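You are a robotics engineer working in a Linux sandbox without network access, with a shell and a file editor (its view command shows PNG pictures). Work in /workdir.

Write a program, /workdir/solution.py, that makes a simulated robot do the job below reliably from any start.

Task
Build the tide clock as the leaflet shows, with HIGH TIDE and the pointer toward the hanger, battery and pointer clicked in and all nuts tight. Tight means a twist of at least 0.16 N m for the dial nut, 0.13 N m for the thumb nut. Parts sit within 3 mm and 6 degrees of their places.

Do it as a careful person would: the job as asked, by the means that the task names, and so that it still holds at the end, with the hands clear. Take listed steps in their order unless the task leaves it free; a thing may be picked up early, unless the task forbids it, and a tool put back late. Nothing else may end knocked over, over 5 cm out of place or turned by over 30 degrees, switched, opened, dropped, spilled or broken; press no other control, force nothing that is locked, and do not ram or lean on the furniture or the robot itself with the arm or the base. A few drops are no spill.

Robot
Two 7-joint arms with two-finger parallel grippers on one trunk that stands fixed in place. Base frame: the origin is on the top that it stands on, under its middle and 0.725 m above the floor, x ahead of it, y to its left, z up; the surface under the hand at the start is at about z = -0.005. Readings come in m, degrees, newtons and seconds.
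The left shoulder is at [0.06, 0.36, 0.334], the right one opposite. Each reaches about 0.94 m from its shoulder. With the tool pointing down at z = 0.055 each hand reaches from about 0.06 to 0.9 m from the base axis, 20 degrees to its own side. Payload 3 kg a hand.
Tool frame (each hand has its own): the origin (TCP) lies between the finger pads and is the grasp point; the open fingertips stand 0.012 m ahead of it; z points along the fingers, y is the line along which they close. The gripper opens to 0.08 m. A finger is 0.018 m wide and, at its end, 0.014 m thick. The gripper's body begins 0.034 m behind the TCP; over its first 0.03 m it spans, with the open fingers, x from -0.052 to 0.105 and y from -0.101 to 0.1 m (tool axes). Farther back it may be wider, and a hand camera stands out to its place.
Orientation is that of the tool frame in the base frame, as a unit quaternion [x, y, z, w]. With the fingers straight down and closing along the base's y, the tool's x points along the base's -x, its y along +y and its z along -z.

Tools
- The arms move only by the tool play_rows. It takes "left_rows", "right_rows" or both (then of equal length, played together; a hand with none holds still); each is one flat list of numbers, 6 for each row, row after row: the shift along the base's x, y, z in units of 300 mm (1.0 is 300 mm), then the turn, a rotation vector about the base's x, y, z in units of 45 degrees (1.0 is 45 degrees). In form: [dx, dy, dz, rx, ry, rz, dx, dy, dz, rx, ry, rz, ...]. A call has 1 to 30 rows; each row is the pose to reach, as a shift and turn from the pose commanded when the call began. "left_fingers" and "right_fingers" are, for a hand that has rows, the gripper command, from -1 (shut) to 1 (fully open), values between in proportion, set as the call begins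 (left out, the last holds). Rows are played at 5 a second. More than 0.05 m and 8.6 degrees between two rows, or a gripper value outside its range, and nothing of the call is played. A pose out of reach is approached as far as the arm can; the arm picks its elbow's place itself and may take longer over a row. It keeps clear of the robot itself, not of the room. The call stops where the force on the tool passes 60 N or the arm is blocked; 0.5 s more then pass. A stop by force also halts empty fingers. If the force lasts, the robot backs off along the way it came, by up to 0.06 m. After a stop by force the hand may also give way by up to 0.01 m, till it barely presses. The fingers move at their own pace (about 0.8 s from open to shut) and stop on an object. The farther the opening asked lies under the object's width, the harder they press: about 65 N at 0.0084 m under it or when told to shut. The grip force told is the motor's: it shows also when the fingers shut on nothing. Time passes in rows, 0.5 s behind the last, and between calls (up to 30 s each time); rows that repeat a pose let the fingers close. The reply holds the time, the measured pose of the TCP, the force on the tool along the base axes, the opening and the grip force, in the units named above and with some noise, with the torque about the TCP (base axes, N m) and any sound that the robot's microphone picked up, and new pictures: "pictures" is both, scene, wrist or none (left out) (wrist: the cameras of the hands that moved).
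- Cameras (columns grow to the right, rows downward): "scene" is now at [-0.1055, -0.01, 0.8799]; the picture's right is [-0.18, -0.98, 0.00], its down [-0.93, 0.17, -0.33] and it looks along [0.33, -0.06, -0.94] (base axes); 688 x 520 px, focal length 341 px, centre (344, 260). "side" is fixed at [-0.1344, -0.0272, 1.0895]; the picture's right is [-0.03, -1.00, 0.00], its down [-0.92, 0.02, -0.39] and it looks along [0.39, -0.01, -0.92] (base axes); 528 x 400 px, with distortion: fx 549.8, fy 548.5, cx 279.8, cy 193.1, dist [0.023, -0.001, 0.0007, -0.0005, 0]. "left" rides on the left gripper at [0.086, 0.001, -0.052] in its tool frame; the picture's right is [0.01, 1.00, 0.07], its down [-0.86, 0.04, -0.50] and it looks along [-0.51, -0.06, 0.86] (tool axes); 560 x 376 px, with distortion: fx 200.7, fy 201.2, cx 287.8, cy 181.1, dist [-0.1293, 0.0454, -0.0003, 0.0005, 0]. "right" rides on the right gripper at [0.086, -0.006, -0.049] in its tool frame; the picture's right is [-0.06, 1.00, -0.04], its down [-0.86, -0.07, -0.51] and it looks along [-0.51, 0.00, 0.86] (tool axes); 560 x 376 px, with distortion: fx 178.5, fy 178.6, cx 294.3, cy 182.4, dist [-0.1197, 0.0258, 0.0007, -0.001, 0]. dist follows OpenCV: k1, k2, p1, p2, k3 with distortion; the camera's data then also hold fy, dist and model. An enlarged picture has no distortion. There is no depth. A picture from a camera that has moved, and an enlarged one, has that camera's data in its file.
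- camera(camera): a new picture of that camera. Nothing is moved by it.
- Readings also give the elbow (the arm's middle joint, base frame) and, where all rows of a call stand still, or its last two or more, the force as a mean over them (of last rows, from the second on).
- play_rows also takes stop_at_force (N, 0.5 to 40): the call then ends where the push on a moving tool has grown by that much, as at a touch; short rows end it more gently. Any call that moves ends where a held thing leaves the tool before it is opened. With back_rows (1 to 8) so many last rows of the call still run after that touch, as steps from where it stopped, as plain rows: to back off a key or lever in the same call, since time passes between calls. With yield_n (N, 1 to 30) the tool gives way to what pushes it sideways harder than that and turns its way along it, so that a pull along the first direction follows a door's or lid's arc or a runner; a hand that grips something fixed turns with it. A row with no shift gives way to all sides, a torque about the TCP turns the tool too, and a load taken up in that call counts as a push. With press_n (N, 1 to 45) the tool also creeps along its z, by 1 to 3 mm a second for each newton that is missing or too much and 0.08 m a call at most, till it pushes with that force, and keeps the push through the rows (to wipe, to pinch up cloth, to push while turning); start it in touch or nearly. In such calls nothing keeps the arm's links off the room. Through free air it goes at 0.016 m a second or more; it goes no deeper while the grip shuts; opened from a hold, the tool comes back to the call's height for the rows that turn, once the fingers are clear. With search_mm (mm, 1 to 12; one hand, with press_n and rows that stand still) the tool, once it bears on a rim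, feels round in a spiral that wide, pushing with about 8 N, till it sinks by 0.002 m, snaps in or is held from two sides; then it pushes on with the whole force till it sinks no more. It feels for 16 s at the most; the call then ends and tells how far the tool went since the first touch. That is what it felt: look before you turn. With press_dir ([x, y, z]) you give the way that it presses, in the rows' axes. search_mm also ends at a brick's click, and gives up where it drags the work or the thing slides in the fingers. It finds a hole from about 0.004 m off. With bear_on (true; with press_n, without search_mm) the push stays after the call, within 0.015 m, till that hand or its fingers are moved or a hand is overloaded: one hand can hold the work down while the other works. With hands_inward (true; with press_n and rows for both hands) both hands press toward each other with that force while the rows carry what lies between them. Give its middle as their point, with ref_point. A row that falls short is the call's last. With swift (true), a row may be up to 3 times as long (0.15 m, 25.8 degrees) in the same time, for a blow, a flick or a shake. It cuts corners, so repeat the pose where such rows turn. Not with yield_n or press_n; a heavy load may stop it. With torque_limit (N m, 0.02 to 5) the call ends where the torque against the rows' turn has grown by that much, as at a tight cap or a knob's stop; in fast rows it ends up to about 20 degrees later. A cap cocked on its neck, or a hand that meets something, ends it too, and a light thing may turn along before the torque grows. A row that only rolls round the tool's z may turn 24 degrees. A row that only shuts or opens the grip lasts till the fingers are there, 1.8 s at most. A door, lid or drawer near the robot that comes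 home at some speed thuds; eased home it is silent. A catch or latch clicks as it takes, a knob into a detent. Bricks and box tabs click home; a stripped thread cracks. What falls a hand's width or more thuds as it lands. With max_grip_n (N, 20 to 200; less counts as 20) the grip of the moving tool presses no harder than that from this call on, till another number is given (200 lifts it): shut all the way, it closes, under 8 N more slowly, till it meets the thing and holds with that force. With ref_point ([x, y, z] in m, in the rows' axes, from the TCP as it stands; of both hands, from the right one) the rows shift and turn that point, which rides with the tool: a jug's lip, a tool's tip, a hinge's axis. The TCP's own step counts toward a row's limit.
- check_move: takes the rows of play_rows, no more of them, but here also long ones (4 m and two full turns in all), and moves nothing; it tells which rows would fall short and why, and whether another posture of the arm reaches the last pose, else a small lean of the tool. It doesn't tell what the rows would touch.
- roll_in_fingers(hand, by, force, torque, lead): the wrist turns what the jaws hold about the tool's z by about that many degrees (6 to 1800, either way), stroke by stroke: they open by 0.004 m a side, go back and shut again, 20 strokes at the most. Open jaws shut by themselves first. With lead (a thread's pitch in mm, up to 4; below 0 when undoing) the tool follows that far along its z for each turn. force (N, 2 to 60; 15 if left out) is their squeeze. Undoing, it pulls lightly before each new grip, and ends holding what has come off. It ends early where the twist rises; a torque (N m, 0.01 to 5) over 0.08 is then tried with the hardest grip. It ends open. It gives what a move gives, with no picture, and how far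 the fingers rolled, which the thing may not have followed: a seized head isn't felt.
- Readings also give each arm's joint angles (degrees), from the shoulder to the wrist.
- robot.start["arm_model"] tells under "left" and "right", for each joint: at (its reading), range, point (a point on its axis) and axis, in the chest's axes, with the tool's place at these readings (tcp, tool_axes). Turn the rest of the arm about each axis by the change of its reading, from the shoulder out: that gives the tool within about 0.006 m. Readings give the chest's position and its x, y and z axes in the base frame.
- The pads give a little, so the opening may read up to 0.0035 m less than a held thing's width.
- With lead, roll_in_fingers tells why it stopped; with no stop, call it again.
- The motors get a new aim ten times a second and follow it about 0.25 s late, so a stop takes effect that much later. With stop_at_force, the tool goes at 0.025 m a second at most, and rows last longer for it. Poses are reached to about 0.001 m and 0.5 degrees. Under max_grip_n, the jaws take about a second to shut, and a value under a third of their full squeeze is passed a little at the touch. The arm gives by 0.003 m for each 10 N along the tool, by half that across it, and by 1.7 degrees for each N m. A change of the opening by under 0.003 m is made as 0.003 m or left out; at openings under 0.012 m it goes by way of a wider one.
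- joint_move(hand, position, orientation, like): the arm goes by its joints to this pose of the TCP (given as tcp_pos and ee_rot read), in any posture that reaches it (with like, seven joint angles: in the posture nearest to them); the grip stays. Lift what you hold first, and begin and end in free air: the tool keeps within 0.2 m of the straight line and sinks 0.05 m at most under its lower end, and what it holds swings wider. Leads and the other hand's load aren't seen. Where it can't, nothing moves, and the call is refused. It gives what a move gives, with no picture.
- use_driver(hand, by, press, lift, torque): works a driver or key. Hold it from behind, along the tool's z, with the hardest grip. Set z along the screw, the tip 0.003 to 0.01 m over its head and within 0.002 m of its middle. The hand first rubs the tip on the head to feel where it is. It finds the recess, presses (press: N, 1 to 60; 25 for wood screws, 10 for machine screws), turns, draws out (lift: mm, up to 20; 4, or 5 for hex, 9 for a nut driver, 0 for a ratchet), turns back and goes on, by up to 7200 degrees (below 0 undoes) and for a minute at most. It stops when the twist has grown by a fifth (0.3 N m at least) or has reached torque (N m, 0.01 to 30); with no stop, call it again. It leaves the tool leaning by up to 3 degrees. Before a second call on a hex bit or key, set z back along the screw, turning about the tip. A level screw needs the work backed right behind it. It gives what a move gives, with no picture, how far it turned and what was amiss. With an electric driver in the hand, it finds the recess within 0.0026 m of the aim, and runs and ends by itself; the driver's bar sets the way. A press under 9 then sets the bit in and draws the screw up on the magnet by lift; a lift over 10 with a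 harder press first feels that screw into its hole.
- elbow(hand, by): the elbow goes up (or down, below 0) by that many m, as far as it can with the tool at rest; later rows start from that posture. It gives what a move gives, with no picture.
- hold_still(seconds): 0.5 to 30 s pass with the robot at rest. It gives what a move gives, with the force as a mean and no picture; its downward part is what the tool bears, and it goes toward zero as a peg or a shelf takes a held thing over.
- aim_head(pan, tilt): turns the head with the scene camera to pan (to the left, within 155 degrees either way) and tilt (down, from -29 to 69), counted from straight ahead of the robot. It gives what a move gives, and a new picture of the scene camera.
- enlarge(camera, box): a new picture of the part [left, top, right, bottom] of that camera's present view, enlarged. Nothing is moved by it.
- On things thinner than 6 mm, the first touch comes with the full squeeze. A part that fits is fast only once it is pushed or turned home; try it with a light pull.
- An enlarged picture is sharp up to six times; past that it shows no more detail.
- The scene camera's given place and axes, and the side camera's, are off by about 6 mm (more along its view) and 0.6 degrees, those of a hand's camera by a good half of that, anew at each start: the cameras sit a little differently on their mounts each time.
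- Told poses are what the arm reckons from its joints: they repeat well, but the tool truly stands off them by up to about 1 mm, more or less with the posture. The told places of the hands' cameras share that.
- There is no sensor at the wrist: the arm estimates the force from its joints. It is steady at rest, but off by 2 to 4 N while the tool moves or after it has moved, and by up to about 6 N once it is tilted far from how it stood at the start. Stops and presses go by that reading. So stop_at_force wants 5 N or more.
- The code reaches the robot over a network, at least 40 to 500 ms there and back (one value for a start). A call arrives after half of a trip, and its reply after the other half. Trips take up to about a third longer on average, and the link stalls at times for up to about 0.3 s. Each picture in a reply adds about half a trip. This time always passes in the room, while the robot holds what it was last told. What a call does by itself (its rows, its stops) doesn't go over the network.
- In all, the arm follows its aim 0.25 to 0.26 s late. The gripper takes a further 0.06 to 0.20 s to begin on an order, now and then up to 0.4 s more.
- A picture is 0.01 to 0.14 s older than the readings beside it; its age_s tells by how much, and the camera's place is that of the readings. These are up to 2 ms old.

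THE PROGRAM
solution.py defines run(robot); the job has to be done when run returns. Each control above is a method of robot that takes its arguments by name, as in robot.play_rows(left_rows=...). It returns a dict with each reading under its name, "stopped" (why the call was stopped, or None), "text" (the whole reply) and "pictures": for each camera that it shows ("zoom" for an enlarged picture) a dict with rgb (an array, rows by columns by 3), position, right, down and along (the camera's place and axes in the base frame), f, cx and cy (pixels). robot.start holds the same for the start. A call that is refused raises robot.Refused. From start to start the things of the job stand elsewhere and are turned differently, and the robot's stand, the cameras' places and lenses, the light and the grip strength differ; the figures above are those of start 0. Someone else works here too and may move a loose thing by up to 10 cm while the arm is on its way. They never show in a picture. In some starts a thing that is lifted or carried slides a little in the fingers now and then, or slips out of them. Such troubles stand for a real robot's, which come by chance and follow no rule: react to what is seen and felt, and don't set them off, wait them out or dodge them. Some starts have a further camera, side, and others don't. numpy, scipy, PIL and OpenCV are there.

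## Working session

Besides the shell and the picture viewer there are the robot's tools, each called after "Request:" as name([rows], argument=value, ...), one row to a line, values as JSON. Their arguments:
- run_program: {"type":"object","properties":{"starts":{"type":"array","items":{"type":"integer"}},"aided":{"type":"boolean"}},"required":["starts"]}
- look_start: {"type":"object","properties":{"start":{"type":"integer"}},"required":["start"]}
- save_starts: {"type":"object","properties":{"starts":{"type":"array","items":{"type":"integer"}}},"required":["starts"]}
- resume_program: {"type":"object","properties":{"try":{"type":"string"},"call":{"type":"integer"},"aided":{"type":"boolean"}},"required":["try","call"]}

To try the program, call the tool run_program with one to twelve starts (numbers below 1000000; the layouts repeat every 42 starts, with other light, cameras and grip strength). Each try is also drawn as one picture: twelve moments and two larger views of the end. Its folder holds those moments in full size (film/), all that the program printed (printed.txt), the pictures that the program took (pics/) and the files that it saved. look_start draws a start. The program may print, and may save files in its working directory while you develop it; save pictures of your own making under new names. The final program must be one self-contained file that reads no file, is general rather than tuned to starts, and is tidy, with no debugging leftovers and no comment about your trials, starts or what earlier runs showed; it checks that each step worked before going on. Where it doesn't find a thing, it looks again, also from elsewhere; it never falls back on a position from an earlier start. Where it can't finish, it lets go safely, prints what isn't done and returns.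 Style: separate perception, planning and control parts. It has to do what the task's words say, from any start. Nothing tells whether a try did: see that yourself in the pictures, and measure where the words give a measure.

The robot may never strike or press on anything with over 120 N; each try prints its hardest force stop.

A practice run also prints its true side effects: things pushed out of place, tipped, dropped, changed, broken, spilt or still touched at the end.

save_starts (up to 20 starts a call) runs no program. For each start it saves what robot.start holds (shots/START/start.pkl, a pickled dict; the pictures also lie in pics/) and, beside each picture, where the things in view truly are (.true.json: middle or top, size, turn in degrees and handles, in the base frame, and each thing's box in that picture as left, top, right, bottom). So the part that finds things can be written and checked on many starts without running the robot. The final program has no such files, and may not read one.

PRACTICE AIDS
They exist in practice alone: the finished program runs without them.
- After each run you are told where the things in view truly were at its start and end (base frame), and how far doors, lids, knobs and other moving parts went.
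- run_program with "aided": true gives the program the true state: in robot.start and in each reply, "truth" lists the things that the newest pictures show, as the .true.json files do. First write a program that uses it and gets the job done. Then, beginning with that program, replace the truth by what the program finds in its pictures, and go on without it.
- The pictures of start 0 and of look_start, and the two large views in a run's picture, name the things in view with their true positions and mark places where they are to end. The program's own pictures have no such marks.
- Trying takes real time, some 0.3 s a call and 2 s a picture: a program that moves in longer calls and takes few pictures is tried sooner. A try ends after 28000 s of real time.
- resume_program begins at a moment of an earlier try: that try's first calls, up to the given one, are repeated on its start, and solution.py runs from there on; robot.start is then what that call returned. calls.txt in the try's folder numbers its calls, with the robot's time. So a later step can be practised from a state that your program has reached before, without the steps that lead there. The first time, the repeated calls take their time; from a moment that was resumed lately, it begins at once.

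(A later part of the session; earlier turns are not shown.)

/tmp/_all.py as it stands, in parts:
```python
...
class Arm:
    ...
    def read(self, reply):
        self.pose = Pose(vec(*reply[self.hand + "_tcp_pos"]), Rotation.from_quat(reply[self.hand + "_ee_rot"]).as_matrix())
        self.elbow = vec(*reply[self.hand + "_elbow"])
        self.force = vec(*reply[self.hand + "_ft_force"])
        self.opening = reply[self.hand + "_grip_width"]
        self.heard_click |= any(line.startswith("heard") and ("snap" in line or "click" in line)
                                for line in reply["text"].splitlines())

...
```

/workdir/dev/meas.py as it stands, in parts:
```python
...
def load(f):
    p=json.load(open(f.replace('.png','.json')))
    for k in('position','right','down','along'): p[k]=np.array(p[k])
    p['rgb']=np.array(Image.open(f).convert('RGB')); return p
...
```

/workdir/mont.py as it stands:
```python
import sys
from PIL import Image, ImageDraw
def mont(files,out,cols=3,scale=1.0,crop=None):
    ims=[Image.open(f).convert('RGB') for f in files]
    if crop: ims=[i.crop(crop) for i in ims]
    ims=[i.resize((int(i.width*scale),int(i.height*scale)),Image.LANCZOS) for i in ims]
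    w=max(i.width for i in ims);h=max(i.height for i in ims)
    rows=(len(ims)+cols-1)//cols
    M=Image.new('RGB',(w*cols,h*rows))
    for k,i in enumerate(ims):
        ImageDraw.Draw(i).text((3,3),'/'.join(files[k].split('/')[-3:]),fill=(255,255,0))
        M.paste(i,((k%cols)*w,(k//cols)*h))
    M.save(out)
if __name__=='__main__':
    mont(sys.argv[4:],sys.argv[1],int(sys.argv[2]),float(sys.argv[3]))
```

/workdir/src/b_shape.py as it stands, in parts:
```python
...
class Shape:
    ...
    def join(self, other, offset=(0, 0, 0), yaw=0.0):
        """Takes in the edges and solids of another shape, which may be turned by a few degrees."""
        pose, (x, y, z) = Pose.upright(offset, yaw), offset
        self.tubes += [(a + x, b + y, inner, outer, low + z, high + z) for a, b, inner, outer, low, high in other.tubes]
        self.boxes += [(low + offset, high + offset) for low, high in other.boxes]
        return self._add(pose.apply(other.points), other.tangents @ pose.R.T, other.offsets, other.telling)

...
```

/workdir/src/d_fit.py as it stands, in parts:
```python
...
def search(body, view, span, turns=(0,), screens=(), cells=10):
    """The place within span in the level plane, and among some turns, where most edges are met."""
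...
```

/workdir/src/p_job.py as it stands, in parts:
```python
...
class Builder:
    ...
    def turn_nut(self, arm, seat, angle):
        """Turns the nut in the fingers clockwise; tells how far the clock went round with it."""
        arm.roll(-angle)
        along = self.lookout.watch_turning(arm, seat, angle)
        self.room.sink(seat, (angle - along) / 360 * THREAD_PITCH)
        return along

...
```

```bash
cd /workdir; tail -qn1 runs/030_start*/log.txt; W=175 ./lg 030_start2 228 335 all | grep -v "enlarge\|check\|gauge_nut [cd]\|>> run_stroke" | sed 's/play_ //; s/watch_turning/wt/' | awk '/ wt case/{l=$0; next} {print}' | cut -c1-150
```

```text
515  662 END real880
733 1127 END real1640
616  697 END real1126
642  836 END real1392
591  718 END real992
451  540 END real892
823 1146 END real1778
683  972 END real1577
228  297   = wt 0.14
228  297   = run_stroke False gap 1.88
229  301   . l 15 [389.8 -57.8 43.2] F [1.5 0.0 0.5] Tz 0.03 w26.1 
230  302   . l 1 [389.8 -57.8 43.2] F [1.5 0.1 0.6] Tz 0.06 w16.1 
231  302   = gauge_nut 0.91
232  303   . l 1 [389.8 -57.8 43.1] F [0.3 1.5 5.3] Tz 0.08 w16.1 
233  305   . l 7 [389.4 -58.1 42.7] F [0.4 -0.6 2.0] Tz 0.05 w16.1 
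234  305   = wt -0.20
235  307   . l 6 [389.4 -58.3 42.0] F [-0.2 0.6 2.1] Tz -0.11 w16.1 
236  307   = wt 0.22
236  307   = run_stroke False gap 0.75
237  312   . l 15 [389.3 -58.7 41.6] F [0.6 -1.2 -0.1] Tz 0.04 w26.1 
238  312   . l 1 [389.3 -58.6 41.6] F [0.3 -1.6 0.3] Tz 0.04 w16.2 
239  312   = gauge_nut 0.87
240  314   . l 2 [389.3 -58.6 41.5] F [-1.0 0.2 5.1] Tz 0.03 w16.2 
241  315   . l 4 [389.3 -57.9 41.6] F [-0.5 0.5 5.4] Tz 0.05 w16.2 
242  315   = wt -0.91
243  316   . l 1 [389.4 -57.9 41.5] F [0.3 0.5 4.9] Tz 0.02 w16.2 
244  316   = wt -0.06
245  317   . l 1 [389.7 -57.9 41.4] F [0.7 0.3 4.7] Tz 0.06 w16.2 
246  317   = wt 1.29
247  318   . l 1 [389.6 -57.8 41.5] F [-0.5 0.5 4.7] Tz 0.05 w16.2 
248  318   = wt 1.03
249  319   . l 1 [389.7 -57.8 41.5] F [0.4 0.6 3.0] Tz 0.12 w16.2 
250  319   = wt -1.28
251  320   . l 1 [389.8 -57.9 41.5] F [-1.0 0.2 3.3] Tz -0.08 w16.2 
252  320   = wt -0.73
253  321   . l 1 [389.9 -58.2 41.0] F [-0.3 -0.1 4.9] Tz 0.01 w16.2 
254  321   = wt -0.03
255  322   . l 1 [389.9 -58.1 41.1] F [0.5 -1.2 4.8] Tz -0.04 w16.2 
256  322   = wt 0.08
257  323   . l 1 [389.9 -58.1 41.1] F [-1.0 -1.4 3.4] Tz 0.02 w16.2 
258  323   = wt -0.07
259  324   . l 1 [389.8 -58.7 41.1] F [0.3 0.1 2.6] Tz 0.02 w16.1 
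260  324   = wt 0.20
261  325   . l 1 [389.7 -58.2 41.1] F [0.0 -0.1 4.2] Tz 0.07 w16.1 
262  325   = wt 0.37
263  326   . l 1 [389.6 -58.7 41.1] F [-1.2 -1.1 3.9] Tz -0.05 w16.1 
264  326   = wt 0.08
264  326   = run_stroke False gap 0.21
265  330   . l 15 [389.2 -58.4 41.3] F [0.0 0.7 0.8] Tz 0.1 w26.1 
266  331   . l 1 [389.3 -58.4 41.3] F [-0.1 0.8 1.1] Tz 0.11 w16.1 
267  331   = gauge_nut -0.35
268  332   . l 1 [389.3 -58.5 41.3] F [-1.0 1.9 5.8] Tz 0.11 w16.1 
269  332   . l 1 [389.4 -58.2 41.3] F [-1.1 1.3 5.0] Tz 0.2 w16.1 
270  332   = wt -0.17
271  333   . l 1 [389.4 -58.0 41.3] F [-1.7 1.8 5.2] Tz 0.06 w16.1 
272  333   = wt -0.70
273  334   . l 1 [389.5 -58.2 41.3] F [0.7 0.4 5.1] Tz 0.03 w16.1 
274  334   = wt 0.79
275  336   . l 1 [390.0 -58.5 41.2] F [-1.7 1.6 5.5] Tz 0.16 w16.1 
276  336   = wt 10.05
276  336   = run_stroke True gap -0.19
276  336 >> tighten  dial nut real477
277  337   . l 5 [389.9 -58.9 41.0] F [0.4 -1.2 -1.0] Tz 0.13 w26.1 
278  338   . l 1 [389.9 -58.9 41.1] F [0.4 -1.2 -0.6] Tz 0.16 w16.1 
279  340   . l 4 [390.1 -59.4 41.2] F [-4.1 2.0 15.4] Tz 0.16 w16.1 
280  341   . l 2 [390.2 -59.4 41.2] F [-2.7 3.7 23.4] Tz 0.12 w16.1 
281  341   . l 1 [390.2 -59.4 41.2] F [-2.6 1.6 24.5] Tz 0.14 w16.1 
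282  342   . l 1 [390.1 -59.2 41.2] F [-4.2 3.3 27.7] Tz 0.21 w16.1 
283  342   = wt 0.76
284  343   . l 1 [390.1 -59.2 41.2] F [-1.4 2.5 25.6] Tz 0.02 w16.1 
285  344   . l 1 [390.1 -59.2 41.2] F [-2.1 1.4 29.9] Tz 0.06 w16.1 
286  345   . l 1 [390.0 -59.0 41.4] F [-2.2 1.4 28.2] Tz 0.27 w15.4 
287  345   = wt -0.18
288  346   . l 1 [390.0 -58.4 41.6] F [-3.2 1.9 28.4] Tz 0.63 w15.1 
289  346   = wt -0.73
290  347   . l 1 [390.0 -58.4 41.6] F [-1.2 2.0 28.9] Tz 0.5 w15.1 
291  348   . l 1 [390.0 -58.3 41.5] F [-0.2 -1.7 24.5] Tz 0.48 w15.1 
292  348   . l 1 [389.8 -58.0 41.5] F [-0.2 0.5 24.1] Tz 0.59 w15.1 
293  348   = wt -0.12
294  349   . l 7 [388.2 -56.7 39.2] F [-0.6 -0.3 2.5] Tz 0.04 w26.2 stops so far: 1, the hardest at 60 N | stopped in row 2 (left hand): the force on 
294  349   = tighten None
294  349 PRINT Setback: the left hand was stopped while turning: stopped in row 2 (left hand): the force on the tool passed its limit at 60 N (the rea
294  349 >> free_hands real512
295  350   . l 1 [388.2 -56.7 39.2] F [-0.1 -0.6 0.4] Tz 0.04 w26.2 stops so far: 1, the hardest at 60 N
296  351   . l 1 [388.2 -56.7 39.3] F [0.0 -0.3 0.0] Tz 0.03 w21.1 stops so far: 1, the hardest at 60 N
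297  352   . l 3 [388.1 -56.8 100.9] F [-0.4 -1.1 -1.3] Tz -0.03 w21.1 stops so far: 1, the hardest at 60 N
297  352 >> survey real518
299  356   . l 16 [399.5 360.4 529.6] F [0.4 -0.5 -0.7] Tz 0.02 w21.1 stops so far: 1, the hardest at 60 N
300  358   . joint l 0 [400.2 359.7 529.8] F [0.7 -0.1 0.1] Tz 0.1 w21.1 stops so far: 1, the hardest at 60 N
308  358   seen case [391.0 -59.0 -8.4] yaw-143.7 sc0.69 ERR[-0.9 -0.5 -0.4] y0.3
308  358   seen ring [430.8 -289.9 -8.4] yaw32.1 sc0.86 ERR[-0.2 -0.9 -0.4] y-0.9
308  358   seen pointer [240.3 -173.0 -2.6] yaw-139.3 sc0.90 ERR[-3.9 1.5 5.4] y-0.3
308  358   seen thumb nut [248.0 19.2 -8.4] yaw0.0 sc0.91 ERR[-1.0 0.2 -0.4]
308  358   seen thumb nut [206.5 -101.2 -8.4] yaw0.0 sc0.86 ERR[-1.5 0.8 -0.4]
308  358   seen rest [247.5 197.1 -8.4] yaw97.4 sc0.85 
308  358 >> fit_part dial nut real534
308  358 >> study  case  real534
310  368   . l 11 [450.6 61.3 293.7] F [1.2 -0.7 -0.1] Tz -0.07 w21.1 stops so far: 1, the hardest at 60 N
311  370   . l 5 [386.9 -95.5 186.8] F [0.9 1.0 0.2] Tz -0.01 w21.1 stops so far: 1, the hardest at 60 N
312  370   find_again True case [389.7 -58.7 -8.4] yaw-143.6 sc0.76 ERR[-2.3 -0.3 -0.4] y0.4
312  370 >> screw_down  dial nut real542
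314  374   . l 17 [390.2 -58.9 81.8] F [0.1 -1.4 1.3] Tz 0.03 w26.2 stops so far: 1, the hardest at 60 N
315  375   . l 1 [390.3 -58.9 65.6] F [0.3 -0.1 -0.1] Tz 0.08 w26.2 stops so far: 1, the hardest at 60 N
316  379   . l 17 [390.3 -59.0 41.1] F [1.4 -0.3 0.2] Tz 0.01 w26.2 stops so far: 1, the hardest at 60 N
317  380   . l 3 [390.3 -59.0 41.2] F [1.4 -0.3 0.1] Tz 0.01 w26.2 stops so far: 1, the hardest at 60 N
318  381   . l 1 [390.3 -58.9 41.4] F [1.4 -0.2 1.5] Tz 0.0 w15.3 stops so far: 1, the hardest at 60 N
319  381   = gauge_nut 0.21
320  382   . l 1 [390.3 -58.9 41.4] F [0.9 0.5 3.9] Tz 0.0 w15.3 stops so far: 1, the hardest at 60 N
321  383   . l 1 [390.7 -59.5 41.4] F [2.1 -0.5 2.9] Tz 0.1 w15.3 stops so far: 1, the hardest at 60 N
322  383   = wt 15.88
322  383   = run_stroke True gap -0.06
322  383 >> tighten  dial nut real558
323  385   . l 3 [390.6 -59.6 41.2] F [0.6 0.1 -1.5] Tz 0.16 w26.2 stops so far: 1, the hardest at 60 N
324  386   . l 1 [390.7 -59.6 41.3] F [0.7 0.0 -1.1] Tz 0.2 w15.3 stops so far: 1, the hardest at 60 N
325  387   . l 4 [390.7 -59.7 41.3] F [-3.3 4.8 13.5] Tz 0.24 w15.3 stops so far: 1, the hardest at 60 N
326  388   . l 3 [390.8 -59.8 41.3] F [-4.4 6.7 25.6] Tz 0.36 w15.3 stops so far: 1, the hardest at 60 N
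327  389   . l 1 [390.8 -59.8 41.3] F [-2.1 4.2 25.6] Tz 0.36 w15.3 stops so far: 1, the hardest at 60 N
328  390   . l 1 [390.7 -61.0 41.3] F [-3.3 2.8 28.7] Tz 0.64 w15.3 stops so far: 1, the hardest at 60 N
329  390   = wt 3.56
330  391   . l 1 [390.7 -60.9 41.3] F [-2.9 3.2 25.6] Tz 0.65 w15.3 stops so far: 1, the hardest at 60 N
331  392   . l 1 [390.7 -60.9 41.3] F [-2.9 1.6 27.2] Tz 0.38 w15.3 stops so far: 1, the hardest at 60 N
332  392   . l 1 [390.7 -60.9 41.3] F [-0.2 1.1 26.4] Tz 0.26 w15.3 stops so far: 1, the hardest at 60 N
333  393   . l 1 [390.4 -60.2 41.5] F [1.5 -2.8 24.5] Tz 0.84 w15.3 stops so far: 1, the hardest at 60 N
334  393   = wt 12.95
335  395   . l 5 [390.6 -60.3 41.3] F [0.0 0.0 1.2] Tz 0.04 w26.2 stops so far: 1, the hardest at 60 N
```

```bash
cd /workdir && cat > dev/tt.py <<'EOF'
"""summary of tightening phases: python dev/tt.py RUN"""
import sys,pickle,glob,re,numpy as np
wrap=lambda a:(a+180)%360-180
for d in sorted(glob.glob('/workdir/runs/%s*/'%sys.argv[1])):
    try: TR=pickle.load(open(d+'truth.pkl','rb'))
    except Exception: TR={}
    L=open(d+'log.txt').read().split('\n'); on=False; last=None; out=[]; prev=''; g=[]
    def rel(n,p,name):
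        T=TR.get(n,[]); c=[t for t in T if 'case' in t['name']]; N=[t for t in T if name in t['name']]; D=[t for t in T if 'tide dial' in t['name']]
        if not c or not N: return '?'
        t=min(N,key=lambda t:np.hypot(t['centre'][0]-p[0]/1e3,t['centre'][1]-p[1]/1e3))
        return 'n%d'%wrap(t['yaw']-c[0]['yaw'])+(' d%d'%wrap(D[0]['yaw']-c[0]['yaw']) if D and name=='dial nut' else '')
    for l in L:
        m=re.search(r'\[(\S+) (\S+) (\S+)\] F \[\S+ \S+ (\S+)\] Tz (\S+) w(\S+)',l)
        if m: last=[float(x) for x in m.groups()]
        if '>> screw_down' in l: name='dial nut' if 'dial' in l else 'thumb nut'; n0=int(l.split()[0]); first=None; g=[]
        if '= gauge_nut' in l: g.append(l.split()[-1])
        if '= watch_turning' in l:
            n=int(l.split()[0]); prev='(%s %s w%.1f T%.2f F%d)'%(l.split()[-1][:-1],rel(n,last,name),last[5],last[4],last[3])
            first=first or rel(n,last,name)
            if on: out.append(prev)
        if '= run_stroke True' in l: out=['%s %s %d-%s first %s gauges %s gap %s\n   '%(d.split('/')[-2][4:],name,n0,l.split()[0],first,' '.join(g),l.split()[-1]),prev]
        if '>> tighten' in l: on=True
        if '= tighten' in l: on=False; print(*out,l.split()[-1])
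EOF
python dev/tt.py 030
```

```text
start11 dial nut 199-297 first n-165 d1 gauges 6.61 6.36 5.30 3.90 3.37 2.35 1.60 0.73 -0.05 gap -0.13
    (9.7 n-119 d0 w17.2 T0.18 F4) (1.6 n-129 d0 w17.6 T0.37 F25) (-0.4 n-133 d-1 w18.0 T0.25 F22) (8.4 n-134 d-1 w18.0 T0.16 F0) True
start12 dial nut 170-272 first n121 d0 gauges 5.18 4.13 3.43 2.70 1.70 1.16 0.53 0.24 gap -0.05
    (14.1 n103 d-2 w15.8 T0.22 F5) (-0.6 n101 d-1 w16.6 T0.19 F26) (0.6 n87 d-3 w16.6 T0.40 F31) (8.2 n87 d-3 w16.6 T0.08 F2) True
start2 dial nut 188-276 first n-18 d0 gauges 5.19 4.45 3.83 3.83 2.02 0.91 0.87 -0.35 gap -0.19
    (10.0 n13 d-2 w16.1 T0.16 F5) (0.7 n-1 d-1 w16.1 T0.21 F27) (-0.1 n-6 d-1 w15.4 T0.27 F28) (-0.7 n-11 d-1 w15.1 T0.63 F28) (-0.1 n-24 d-2 w15.1 T0.59 F24) None
start2 dial nut 312-322 first n-25 d-2 gauges 0.21 gap -0.06
    (15.8 n-25 d-2 w15.3 T0.10 F2) (3.5 n-32 d-2 w15.3 T0.64 F28) (12.9 n-35 d-3 w15.3 T0.84 F24) (10.2 n-35 d-3 w15.3 T0.14 F1) True
start2 thumb nut 416-504 first n-48 gauges 5.19 4.56 3.77 3.48 2.46 1.69 0.97 0.34 gap 0.07
    (10.6 n-107 w18.1 T0.16 F6) (-0.0 n-120 w18.1 T0.27 F39) (0.1 n-134 w18.1 T0.31 F41) (0.1 n-147 w18.3 T0.59 F44) None
start2 thumb nut 565-574 first n-146 gauges 1.06 gap 0.51
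    (15.5 n-146 w19.2 T0.15 F4) (0.4 n-161 w18.9 T0.24 F41) (10.1 n-163 w18.9 T0.17 F39) (Non n-164 w18.9 T0.24 F44) None
start3 dial nut 210-298 first n48 d0 gauges 4.90 4.53 5.06 2.82 1.85 1.82 0.74 0.37 gap 0.14
    (9.3 n2 d-1 w16.8 T-0.09 F5) (0.6 n-8 d-1 w16.9 T0.56 F25) (-0.3 n-9 d-1 w17.9 T0.18 F22) (8.7 n-10 d-2 w17.8 T0.13 F1) True
start3 thumb nut 400-462 first n151 gauges 5.95 5.19 5.33 3.77 4.03 2.94 1.84 0.42 gap 0.66
    (25.1 n93 w20.8 T-0.01 F5) (-0.6 n94 w19.8 T0.24 F33) (9.1 n95 w19.7 T0.21 F1) True
start3 thumb nut 498-602 first n-39 gauges 5.45 4.42 3.54 2.98 2.11 1.37 0.57 -0.22 gap -0.33
    (13.6 n-79 w20.9 T0.02 F4) (-0.9 n-80 w20.7 T0.08 F32) (-0.0 n-80 w19.8 T0.21 F0) False
start3 thumb nut 498-619 first n-39 gauges 5.45 4.42 3.54 2.98 2.11 1.37 0.57 -0.22 0.04 gap -0.18
    (13.6 n-80 w19.7 T0.17 F3) (11.3 n-81 w19.8 T0.59 F36) (9.4 n-81 w19.7 T0.24 F0) True
start4 dial nut 215-247 first n138 d1 gauges 5.34 4.87 3.03 3.16 gap 2.44
    (3.5 n-65 d1 w18.0 T-0.13 F3) (-2.9 n-80 d1 w17.8 T-0.01 F27) (-0.0 n-95 d1 w17.8 T-0.06 F25) (-0.0 n-110 d1 w17.8 T0.08 F29) (0.0 n-121 d1 w17.8 T-0.21 F1) False
start4 dial nut 215-312 first n138 d1 gauges 5.34 4.87 3.03 3.16 1.01 1.28 0.03 gap -0.12
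    (11.8 n-96 d0 w17.8 T0.12 F5) (-0.7 n-97 d0 w17.3 T0.29 F23) (-0.0 n-109 d0 w17.3 T0.40 F26) (-0.1 n-121 d0 w17.4 T0.71 F28) (9.9 n-121 d0 w17.4 T0.13 F1) True
start5 dial nut 164-294 first n-122 d-2 gauges 6.15 5.40 3.63 2.82 2.91 2.20 1.36 -0.36 -0.20 gap -0.82
    (10.7 n-136 d-3 w15.1 T0.43 F2) (-0.2 n-136 d-3 w15.8 T0.52 F25) (-0.0 n-137 d-3 w15.8 T0.41 F26) (0.0 n-138 d-3 w15.1 T0.44 F26) (-0.0 n-141 d-4 w15.5 T0.49 F27) (-0.0 n-141 d-4 w15.5 T0.30 F25) None
start5 dial nut 333-343 first n-141 d-3 gauges -0.44 gap -0.73
    (10.6 n-141 d-3 w15.8 T0.35 F5) (0.0 n-141 d-3 w15.8 T0.23 F25) (0.0 n-143 d-3 w15.1 T0.47 F26) (0.0 n-154 d-3 w15.1 T0.66 F27) (0.1 n-158 d-3 w15.8 T0.59 F27) (0.0 n-158 d-3 w15.8 T0.26 F29) (2.8 n-158 d-3 w15.1 T0.12 F1) False
start5 dial nut 333-373 first n-141 d-3 gauges -0.44 0.14 gap -0.41
    (6.5 n-159 d-4 w15.1 T0.36 F2) (-0.1 n-162 d-4 w15.8 T0.38 F25) (0.1 n-162 d-4 w15.8 T0.37 F27) (0.0 n-163 d-4 w15.1 T0.39 F27) (0.1 n-163 d-4 w15.8 T0.70 F25) (-0.0 n-163 d-4 w15.8 T0.31 F26) (7.9 n-163 d-4 w15.8 T0.35 F-1) True
start8 dial nut 168-416 first n41 d0 gauges 5.28 4.32 3.46 2.73 2.03 1.35 0.71 -0.88 0.02 0.48 0.77 0.25 gap -0.30
    (4.5 n-105 d-4 w15.5 T0.66 F1) (3.7 n-105 d-4 w15.8 T0.25 F23) (-3.7 n-105 d-4 w14.8 T0.27 F28) (-0.0 n-105 d-4 w15.5 T0.37 F25) (-0.0 n-106 d-4 w15.8 T0.11 F26) (0.2 n-106 d-4 w14.8 T0.35 F25) (4.6 n-107 d-4 w14.8 T0.30 F0) False
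start8 dial nut 168-449 first n41 d0 gauges 5.28 4.32 3.46 2.73 2.03 1.35 0.71 -0.88 0.02 0.48 0.77 0.25 0.17 gap -0.27
    (11.9 n-106 d-4 w14.8 T0.41 F0) (0.3 n-106 d-3 w15.8 T0.36 F25) (0.2 n-106 d-3 w15.1 T0.27 F29) (0.2 n-106 d-3 w15.1 T0.55 F29) (-0.0 n-106 d-3 w15.8 T0.27 F30) (-0.0 n-107 d-3 w15.5 T0.21 F30) (0.0 n-108 d-4 w14.8 T0.08 F-1) False
start8 dial nut 168-480 first n41 d0 gauges 5.28 4.32 3.46 2.73 2.03 1.35 0.71 -0.88 0.02 0.48 0.77 0.25 0.17 0.14 gap -0.22
    (3.6 n-108 d-5 w15.8 T0.34 F5) (-4.0 n-108 d-4 w15.1 T0.26 F27) (-0.1 n-108 d-4 w15.5 T0.45 F27) (-0.0 n-108 d-4 w15.8 T0.42 F29) (-0.0 n-109 d-4 w14.8 T0.19 F27) (-0.7 n-109 d-4 w15.5 T0.52 F28) (10.2 n-108 d-4 w15.5 T0.39 F-1) True
start9 dial nut 171-273 first n-105 d0 gauges 5.42 5.18 4.11 3.24 2.51 1.68 1.02 -0.01 gap -0.36
    (13.7 n59 d-2 w15.6 T-0.02 F4) (0.2 n55 d-2 w16.6 T0.23 F23) (-0.7 n49 d-3 w16.9 T0.02 F23) (0.4 n42 d-3 w16.8 T0.00 F26) (0.1 n34 d-4 w16.3 T-0.06 F24) (3.9 n34 d-4 w15.6 T-0.16 F1) False
start9 dial nut 171-299 first n-105 d0 gauges 5.42 5.18 4.11 3.24 2.51 1.68 1.02 -0.01 0.06 gap -0.23
    (11.2 n33 d-4 w15.6 T0.19 F5) (0.0 n33 d-4 w16.8 T0.20 F22) (-0.3 n31 d-5 w16.8 T-0.05 F20) (0.6 n31 d-5 w16.1 T-0.45 F0) False
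start9 dial nut 171-319 first n-105 d0 gauges 5.42 5.18 4.11 3.24 2.51 1.68 1.02 -0.01 0.06 0.09 gap -0.14
    (8.1 n31 d-4 w15.9 T0.09 F3) (-0.0 n31 d-4 w16.6 T0.20 F22) (-0.3 n30 d-4 w16.8 T0.12 F24) (0.4 n30 d-4 w15.8 T-0.08 F0) False
start9 dial nut 171-340 first n-105 d0 gauges 5.42 5.18 4.11 3.24 2.51 1.68 1.02 -0.01 0.06 0.09 1.54 gap 0.64
    (17.6 n29 d-5 w15.9 T0.22 F3) (-1.2 n29 d-5 w16.5 T0.42 F26) (1.0 n29 d-5 w16.5 T0.06 F24) (0.1 n28 d-5 w15.6 T0.08 F26) (-0.4 n28 d-5 w16.5 T0.27 F27) (0.0 n28 d-5 w16.5 T0.06 F25) (1.3 n28 d-5 w15.8 T-0.18 F0) False
start9 dial nut 171-367 first n-105 d0 gauges 5.42 5.18 4.11 3.24 2.51 1.68 1.02 -0.01 0.06 0.09 1.54 0.71 gap 0.56
    (7.8 n28 d-5 w15.6 T0.06 F2) (-0.3 n28 d-5 w16.5 T0.29 F25) (0.4 n27 d-5 w16.5 T-0.17 F26) (0.1 n27 d-5 w15.6 T-0.06 F25) (0.0 n27 d-5 w16.3 T0.05 F28) (0.0 n27 d-5 w16.5 T0.01 F29) (Non n27 d-5 w16.2 T-0.14 F-1) None
start9 dial nut 408-421 first n27 d-5 gauges 0.06 gap 0.17
    (12.1 n27 d-5 w15.9 T0.21 F3) (1.6 n27 d-5 w16.8 T0.11 F24) (0.8 n25 d-5 w16.8 T0.09 F27) (-0.3 n24 d-6 w16.1 T-0.01 F26) (9.9 n23 d-6 w15.9 T-0.13 F0) True
```

```bash
cd /workdir && cat > dev/td.py <<'EOF'
"""dial drag + twist baselines"""
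import sys,pickle,glob,re,numpy as np
wrap=lambda a:(a+180)%360-180
for d in sorted(glob.glob('/workdir/runs/%s*/'%sys.argv[1])):
    TR=pickle.load(open(d+'truth.pkl','rb')); on=False; out=[]; prev=None; free=[]; fol=[]; heavy=[]; gf=''
    for l in open(d+'log.txt'):
        if '>> screw_down  dial' in l: on=True
        if '>> fit_part pointer' in l: break
        m=re.search(r'\[(\S+) (\S+) (\S+)\] F \[\S+ \S+ (\S+)\] Tz (\S+) w(\S+)',l)
        if m: last=[float(x) for x in m.groups()]
        if on and '= watch_turning' in l and 'None' not in l:
            n=int(l.split()[0]); T={t['name']:t for t in TR[n]}; a=float(l.split()[-1])
            c,D,N=T['wooden clock case'],T['tide dial'],T['dial nut']; mv=T.get('clock movement')
            (heavy if last[3]>15 else fol if a>3 else free if not fol else []).append(last[4])
            r=wrap(D['yaw']-c['yaw'])
            if prev is None or r<prev: out.append('#%d d%d m%s n%d tips%.1f'%(n,r,mv and int(wrap(mv['yaw']-c['yaw'])),wrap(N['yaw']-c['yaw']),last[2]-12-N['foot_top_z'][0]*1e3)); prev=r
    print(d[-9:],'free %.2f±%.2f follow %.2f heavy %.2f'%(np.mean(free[:25]),np.std(free[:25]),np.mean(fol),np.mean(heavy)),' | '.join(out))
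EOF
python dev/td.py 030; grep -h "grasp\|grip" runs/030_start9/calls.txt | head -3 | cut -c1-300
```

```text
_start11/ free -0.04±0.08 follow 0.17 heavy 0.31 #205 d1 m0 n-165 tips3.7 | #295 d0 m-1 n-115 tips2.4 | #308 d-1 m-1 n-133 tips0.6
_start12/ free -0.04±0.07 follow 0.15 heavy 0.30 #176 d0 m0 n121 tips3.1 | #178 d-1 m0 n-21 tips2.8 | #268 d-2 m-2 n115 tips1.5 | #283 d-3 m-1 n87 tips-0.2
0_start2/ free 0.03±0.07 follow 0.13 heavy 0.53 #194 d0 m0 n-18 tips4.1 | #274 d-1 m0 n18 tips2.3 | #276 d-2 m-1 n13 tips2.2 | #334 d-3 m-1 n-35 tips2.5
0_start3/ free 0.06±0.11 follow 0.02 heavy 0.37 #216 d0 m0 n48 tips2.4 | #266 d-1 m0 n-159 tips2.7 | #296 d-2 m-1 n7 tips2.2
0_start4/ free -0.01±0.05 follow 0.04 heavy 0.23 #221 d1 m0 n138 tips3.9 | #312 d0 m-1 n-96 tips4.5
0_start5/ free 0.15±0.09 follow 0.37 heavy 0.43 #170 d-2 m0 n-122 tips2.3 | #280 d-3 m-1 n-91 tips2.8 | #292 d-4 m-2 n-136 tips2.1
0_start8/ free 0.21±0.07 follow 0.42 heavy 0.32 #174 d0 m0 n41 tips3.7 | #280 d-1 m-1 n-84 tips2.5 | #300 d-2 m-2 n-96 tips2.4 | #366 d-3 m-1 n-101 tips2.4 | #400 d-4 m-1 n-104 tips2.4 | #478 d-5 m-2 n-108 tips2.4
0_start9/ free -0.23±0.08 follow 0.06 heavy 0.09 #177 d0 m0 n-105 tips3.3 | #261 d-1 m0 n114 tips2.9 | #265 d-2 m-1 n84 tips2.9 | #271 d-3 m-1 n60 tips3.0 | #289 d-4 m-1 n34 tips0.4 | #309 d-5 m-1 n31 tips0.5 | #435 d-6 m-1 n24 tips0.5
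```

```bash
cd /workdir && for a in "4 470 492" "8 715 732" "9 580 594" "2 575 587"; do set -- $a; echo "== $1"; W=130 ./lg 030_start$1 $2 $3 | grep "watch_turning\|Setback" | tail -8; done; ls runs/030_start4 | grep "ov_49[02]"; ls runs/030_start8 | grep "ov_73[02]"
```

```text
== 4
492  598   watch_turning case [419.7 76.2 -5.3] yaw65.6 d [0.4 0.1 0.4] sc0.01 n295 ERR[-0.1 -1.0 0.7] y-1.4
492  598   = watch_turning None
492  598 PRINT Setback: the clock has moved away under the hand
== 8
726  998   = watch_turning 0.04
728 1000   watch_turning case [347.6 130.9 -1.9] yaw-109.5 d [0.1 -0.3 0.5] sc0.46 n403 ERR[0.2 -0.8 0.1] y0.5
728 1000   = watch_turning -0.22
730 1001   watch_turning case [347.8 131.1 -2.1] yaw-109.3 d [0.2 0.1 0.3] sc0.43 n421 ERR[0.4 -0.7 -0.1] y0.7
730 1001   = watch_turning -0.21
732 1003   watch_turning case [347.9 131.0 -2.2] yaw-109.7 d [0.1 -0.1 0.3] sc0.33 n427 ERR[0.5 -0.8 -0.2] y0.3
732 1003   = watch_turning None
732 1003 PRINT Setback: the clock has moved away under the hand
== 9
588  834   = watch_turning 0.28
590  836   watch_turning case [370.9 85.4 -0.8] yaw-174.9 d [0.1 -0.1 0.1] sc0.59 n399 ERR[0.8 -0.6 1.2] y0.1
590  836   = watch_turning 0.03
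592  837   watch_turning case [371.2 85.4 -0.8] yaw-174.9 d [0.3 -0.0 0.0] sc0.42 n398 ERR[1.0 -0.6 1.2] y0.1
592  837   = watch_turning -0.01
594  839   watch_turning case [370.9 85.5 -0.6] yaw-174.7 d [-0.3 0.1 0.2] sc0.27 n377 ERR[0.7 -0.5 1.4] y0.3
594  839   = watch_turning None
594  839 PRINT Setback: the clock has moved away under the hand
== 2
581  655   = watch_turning 0.44
583  656   watch_turning case [380.6 -91.2 -8.5] yaw146.9 d [-0.3 0.6 -0.0] sc0.16 n304 ERR[5.6 12.8 -0.5] y9.9
583  656   watch_turning case [372.5 -102.9 -7.4] yaw136.0 d [-0.2 -1.2 1.0] sc0.38 n392 ERR[-2.4 1.1 0.6] y-1.0
583  656   = watch_turning 10.19
587  659   watch_turning case [372.9 -102.5 -8.6] yaw136.7 d [0.3 0.4 -0.1] sc0.13 n294 ERR[8.7 12.3 -0.6] y13.7
587  659   watch_turning case [361.9 -113.7 -7.9] yaw123.7 d [0.1 -1.8 0.5] sc0.34 n382 ERR[-2.2 1.2 0.1] y0.7
587  659   = watch_turning None
587  659 PRINT Setback: the clock has moved away under the hand
ov_492_watch_turning.jpg
ov_730_watch_turning.jpg
ov_732_watch_turning.jpg
```

```bash
cd /workdir && python mont.py /tmp/m1.png 2 0.9 runs/030_start4/ov_492_watch_turning.jpg runs/030_start8/ov_732_watch_turning.jpg runs/030_start9/ov_594_watch_turning.jpg $(ls runs/030_start9/ov_2*gauge_nut.jpg | tail -2 | head -1)
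```

```text
(no output)
```

View /tmp/m1.png

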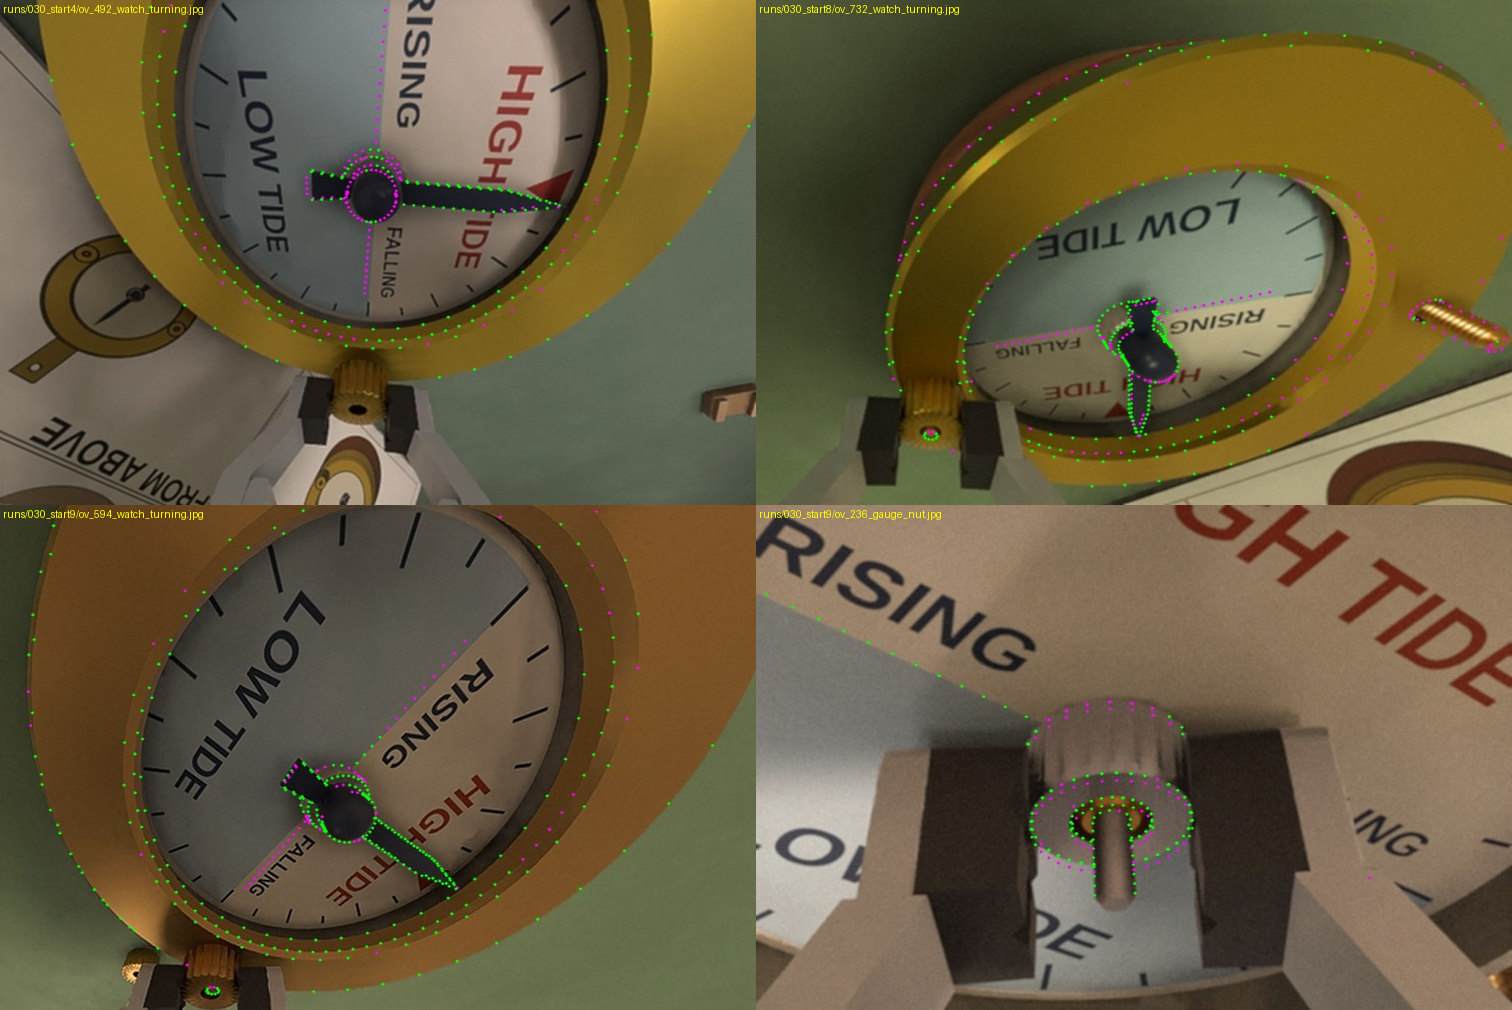

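```bash
cd /workdir && cat > dev/tq.py <<'EOF'
import sys,pickle,glob,re,numpy as np
wrap=lambda a:(a+180)%360-180
SC=np.load('dev/scales.npy')
for d in sorted(glob.glob('/workdir/runs/%s*/'%sys.argv[1])):
    TR=pickle.load(open(d+'truth.pkl','rb')); s=SC[int(d.split('start')[1][:-1])%42]; A=None
    for l in open(d+'log.txt'):
        if '>> screw_down' in l: name='dial nut' if 'dial' in l else 'thumb nut'; A=[];Z=[];G=[]
        if 'landed' in l: land=float(l.split()[4])
        m=re.search(r'\[(\S+) (\S+) (\S+)\] F \[\S+ \S+ (\S+)\] Tz (\S+) w(\S+)',l)
        if m: last=[float(x) for x in m.groups()]
        if A is not None and ('= watch_turning' in l or '= gauge_nut' in l) and 'None' not in l:
            T=TR[int(l.split()[0])]; c=[t for t in T if 'case' in t['name']]; N=[t for t in T if name in t['name']]
            if not c or not N: continue
            t=min(N,key=lambda t:np.hypot(t['centre'][0]-last[0]/1e3,t['centre'][1]-last[1]/1e3)); a=t['yaw']-c[0]['yaw']
            A.append(A[-1]+wrap(a-A[-1]) if A else a); Z.append(np.mean([*t['foot_top_z'],t['centre'][2]])*1e3)
            if 'gauge' in l: G.append((A[-1],float(l.split()[-1])))
        if A and ('= run_stroke True' in l or 'Setback' in l):
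            if len(G)>3:
                k=np.polyfit(A,Z,1)[0]*360
                print(d[-8:-1],name,'s%.2f turns %.1f pitch %.2f landgap %.1f'%(s,(A[0]-A[-1])/360,k,(land-(36 if 'dial' in name else 53))*s),'gauge-togo',np.round([g-(a-A[-1])/360*1.0 for a,g in G],1), 'True' in l)
            A=None
EOF
python dev/tq.py 030; echo; W=150 ./lg 030_start11 318 364 all | grep -v "enlarge\|check\|inspect case" | sed 's/play_ //' | tail -32
```

```text
start11 dial nut s1.07 turns 6.3 pitch 1.01 landgap 7.0 gauge-togo [ 0.3  0.8  0.5 -0.1  0.1 -0.2 -0.2 -0.3 -0.4] True
start12 dial nut s0.99 turns 5.5 pitch 0.96 landgap 5.6 gauge-togo [-0.3 -0.5 -0.5 -0.5 -0.7 -0.5 -0.4  0.1] True
_start2 dial nut s0.97 turns 5.3 pitch 0.92 landgap 7.2 gauge-togo [-0.1 -0.1 -0.   0.7 -0.3 -0.7  0.  -0.5] True
_start2 thumb nut s0.97 turns 5.6 pitch 0.97 landgap 5.0 gauge-togo [-0.4 -0.3 -0.3  0.1 -0.1 -0.2 -0.1 -0. ] True
_start3 dial nut s1.04 turns 5.5 pitch 1.00 landgap 5.8 gauge-togo [-0.6 -0.2  1.1 -0.4 -0.6  0.1 -0.2  0.1] True
_start3 thumb nut s1.04 turns 5.6 pitch 1.05 landgap 6.6 gauge-togo [0.4 0.3 1.2 0.4 1.4 1.1 0.8 0.1] True
_start3 thumb nut s1.04 turns 5.5 pitch 1.06 landgap 6.3 gauge-togo [-0.1 -0.4 -0.5 -0.3 -0.4 -0.4 -0.5 -0.6] True
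_start4 dial nut s1.08 turns 3.0 pitch 1.04 landgap 5.5 gauge-togo [2.4 2.6 1.5 2.4] True
_start5 dial nut s0.96 turns 6.5 pitch 0.92 landgap 6.1 gauge-togo [-0.3 -0.3 -1.3 -1.4 -0.5 -0.5 -0.6 -1.6 -0.7] True
_start8 dial nut s0.95 turns 5.8 pitch 0.84 landgap 4.8 gauge-togo [-0.5 -0.8 -0.9 -0.9 -0.8 -0.7 -0.6 -1.5 -0.   0.5  0.8  0.2] True
_start8 thumb nut s0.95 turns 6.0 pitch 0.94 landgap 5.6 gauge-togo [-0.8 -0.8 -0.8 -0.5 -0.5 -0.4 -0.4 -0.4] False
_start9 dial nut s1.00 turns 6.0 pitch 0.97 landgap 5.8 gauge-togo [-0.5  0.  -0.3 -0.4 -0.4 -0.5 -0.4 -0.7] True
_start9 thumb nut s1.00 turns 5.0 pitch 1.01 landgap 5.9 gauge-togo [0.6 0.2 0.1 0.1 0.1 0.2 0.4] False

338  444 >> push_home   real639
339  445   . r 1 [400.0 -3.9 56.5] F [-2.2 -2.9 9.2] Tz -0.04 w12.4 
340  446   . r 2 [400.0 -3.9 56.5] F [-1.3 -4.2 13.6] Tz -0.04 w12.4 
341  447   . r 2 [400.0 -3.9 56.5] F [-2.6 -5.7 19.3] Tz -0.04 w12.4 
342  448   . r 2 [400.0 -3.8 56.4] F [-4.1 -7.6 24.7] Tz -0.04 w12.4 
343  449   . r 2 [400.1 -3.8 56.4] F [-5.3 -8.7 29.7] Tz -0.04 w12.4 
344  450   . r 2 [400.2 -3.8 56.3] F [-6.7 -10.3 35.2] Tz -0.04 w12.4 
345  451   . r 2 [400.4 -3.8 56.2] F [-8.4 -9.9 42.7] Tz -0.03 w12.4 
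345  451   = push_home False
346  452   . r 1 [400.4 -3.8 56.6] F [0.7 -1.4 3.5] Tz -0.11 w12.4 
347  453   . r 1 [400.3 -3.9 56.0] F [1.8 -0.3 0.8] Tz -0.1 w17.6 
348  454   . r 3 [400.3 -3.5 106.9] F [0.9 0.3 0.6] Tz -0.06 w17.6 
348  454 >> press_in  pointer real661
350  456   . r 1 [400.5 -4.4 92.0] F [0.7 -0.3 0.0] Tz -0.02 w0.0 
351  457   . r 1 [400.3 -4.3 75.4] F [0.8 -0.2 -0.3] Tz -0.06 w0.0 
352  459   . r 8 [400.7 -3.9 67.4] F [0.0 -0.3 0.8] Tz -0.01 w0.0 stopped in row 8 (right hand): FORCE
353  460   . r 1 [400.3 -3.7 67.3] F [0.7 -1.0 5.6] Tz 0.03 w0.0 
353  460 >> push_home   real667
354  461   . r 1 [400.6 -3.4 67.3] F [-0.9 -1.7 7.7] Tz 0.04 w0.0 
355  462   . r 2 [400.8 -3.5 67.2] F [-2.1 -1.0 12.5] Tz 0.01 w0.0 
356  463   . r 2 [400.9 -3.5 67.1] F [-2.0 -2.1 17.5] Tz 0.02 w0.0 
357  464   . r 2 [401.0 -3.4 67.0] F [-3.2 -3.5 22.9] Tz 0.01 w0.0 
358  465   . r 2 [401.3 -3.2 66.9] F [-4.2 -4.8 27.8] Tz 0.04 w0.0 
359  466   . r 2 [401.7 -2.7 66.8] F [-3.0 -4.8 31.6] Tz 0.08 w0.0 
360  467   . r 2 [401.8 -2.7 66.0] F [-4.6 -5.9 37.6] Tz 0.03 w0.0 heard: snap
360  467   = push_home True
361  469   . r 3 [399.6 -4.6 106.7] F [0.4 -0.3 -0.8] Tz -0.15 w0.0 
362  469   track_clock case [398.7 -4.8 -9.4] yaw71.5 d [-0.1 -0.3 0.0] sc0.60 n485 ERR[-1.7 0.1 0.6] y-0.5
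363  469   inspect pointer [399.6 -4.6 40.0] yaw78.5 d [-0.6 0.4 0.0] sc0.92 n123 ERR[-0.3 -0.2 0.0] y-0.5
363  469 PRINT Setback: the pointer does not sit as it should
363  469 >> free_hands real684
364  470   . r 1 [399.8 -4.5 106.6] F [0.5 -0.3 -0.8] Tz -0.15 w0.0 
```

```bash
cd /workdir && W=150 ./lg 030_start12 340 400 all | grep -v "enlarge\|check\|inspect case" | sed 's/play_ //' | sed -n '/fit_part ring/,$p' | head -44; echo; W=150 ./lg 030_start12 440 733 | grep -v "seen\|>>\|triang" | cut -c1-130| tail -32
```

```text
392  596 >> fit_part ring real846
392  596 >> choose ring ring real846
393  596 >> study  ring   real847
395  601   . l 8 [468.1 328.9 113.6] F [-0.9 -2.5 -0.3] Tz -0.01 w32.0 
396  601   find_again True ring [415.5 319.9 -6.3] yaw178.0 sc0.88 ERR[0.5 -0.1 -0.3] y0.0
397  601   move left clock [ -0.  -67.5   6. ] 360 pitch 0.0 cost0.08
397  601 >> take  ring  real852
399  605   . l 3 [416.7 386.7 84.6] F [-3.7 -2.4 1.0] Tz -0.08 w32.0 
400  608   . l 3 [417.5 386.8 27.8] F [-1.7 -1.2 0.8] Tz -0.09 w32.0 

486  737   line_up case [386.6 79.5 -6.6] yaw-149.0 d [0.2 -0.2 0.0] sc0.76 n80 ERR[0.3 -0.4 -0.6] y0.0
490  748   track_clock case [386.3 79.3 -6.2] yaw-149.9 d [-0.3 0.5 0.3] sc0.61 n272 ERR[0.0 -0.6 -0.2] y-0.9
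526  797   line_up ring [386.2 80.7 32.3] yaw-149.8 tilt0.3 d [0.2 0.1 -0.1] sc0.24 n168 ERR[1.2 -1.3 9.3] y-0.8 truetilt7
526  797   line_up ring [386.2 83.4 30.9] yaw-148.1 tilt0.7 d [0.9 -2.1 -1.5] sc0.32 n178 ERR[1.2 1.4 7.9] y0.9 truetilt7
526  797   line_up case [386.2 79.2 -6.2] yaw-149.9 d [-0.0 -0.1 0.0] sc0.21 n36 ERR[-0.0 -2.7 -0.2] y-0.9
526  797   landed at 38.82 off [-0.1 1.5 4.8]
526  797 PRINT Setback: the ring does not go into its place
557  850   find_again True ring [549.1 -350.3 -6.3] yaw1.1 sc0.91 ERR[0.1 -0.3 -0.3] y0.1
558  850   move right clock [ 17.5 -65.2   6. ] 195 pitch 0.0 cost0.33
571  876   track_clock case [385.5 80.7 -6.7] yaw-150.6 d [0.5 -0.7 -0.5] sc0.62 n173 ERR[0.3 -0.1 -0.7] y-1.6
572  876   line_up ring [385.3 81.9 77.3] yaw-151.1 tilt0.1 d [-0.0 -0.8 -0.1] sc0.83 n182 ERR[0.3 -0.1 0.3] y-0.1
572  876   line_up ring [385.3 81.8 77.3] yaw-151.2 tilt0.0 d [-0.0 -0.3 -0.2] sc0.83 n182 ERR[0.3 -0.2 0.3] y-0.2
572  876   line_up case [385.6 80.6 -6.7] yaw-150.6 d [0.1 -0.2 0.0] sc0.59 n41 ERR[0.3 -0.3 -0.7] y-1.6
576  885   track_clock case [385.0 80.9 -6.3] yaw-150.8 d [0.2 0.4 0.5] sc0.60 n248 ERR[-0.2 0.1 -0.3] y-1.8
668 1019   landed at 39.62 off [2.3 -1.1 5.6]
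668 1019 PRINT Setback: the ring does not go into its place
694 1063   find_again True ring [208.4 -28.0 -6.3] yaw46.6 sc0.92 ERR[0.4 0.0 -0.3] y-0.4
695 1063   move right clock [ 0.  67.5  6. ] 180 pitch 0.0 cost0.02
707 1084   track_clock case [383.5 82.3 -5.7] yaw-152.2 d [-0.4 -0.2 0.5] sc0.63 n243 ERR[0.6 0.0 0.3] y-1.2
708 1084   line_up ring [382.9 82.7 77.8] yaw27.5 tilt0.2 d [-0.8 -0.6 1.1] sc0.84 n167 ERR[-0.1 -0.3 0.8] y-0.5
708 1084   line_up ring [382.8 82.7 77.8] yaw27.5 tilt0.1 d [-0.8 0.6 1.1] sc0.84 n168 ERR[-0.2 -0.3 0.8] y-0.5
708 1084   line_up case [383.3 82.4 -5.7] yaw-152.2 d [-0.2 0.1 0.0] sc0.50 n75 ERR[0.5 0.1 0.3] y-1.2
712 1093   track_clock case [383.2 82.4 -5.6] yaw-152.2 d [-0.1 0.1 0.1] sc0.58 n273 ERR[0.3 0.2 0.4] y-1.2
723 1111   line_up ring [384.1 83.4 29.3] yaw28.3 tilt1.3 d [0.6 0.0 0.3] sc0.51 n160 ERR[0.1 -0.6 3.3] y0.3 truetilt2
723 1111   line_up ring [384.2 83.2 29.9] yaw27.9 tilt1.9 d [-0.5 -0.8 0.8] sc0.80 n161 ERR[0.2 -0.8 3.9] y-0.1 truetilt2
723 1111   line_up case [383.6 82.7 -5.6] yaw-152.2 d [0.4 0.3 0.0] sc0.67 n39 ERR[0.4 -0.7 0.4] y-0.2
723 1111   landed at 35.71 off [0.6 0.5 1.7]
727 1116   track_clock case [384.1 83.7 -7.3] yaw-152.1 d [0.5 0.2 -1.7] sc0.52 n342 ERR[0.9 0.3 -1.3] y-0.1
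728 1116   inspect ring [384.5 83.0 26.5] yaw-152.1 d [-0.1 -0.1 0.0] sc0.39 n238 ERR[0.5 -1.0 -1.5] y-0.1
728 1116 PRINT Setback: the ring does not sit as it should
733 1127 PRINT Not done: ring, first thumb nut, second thumb nut
733 1127 END real1640
```

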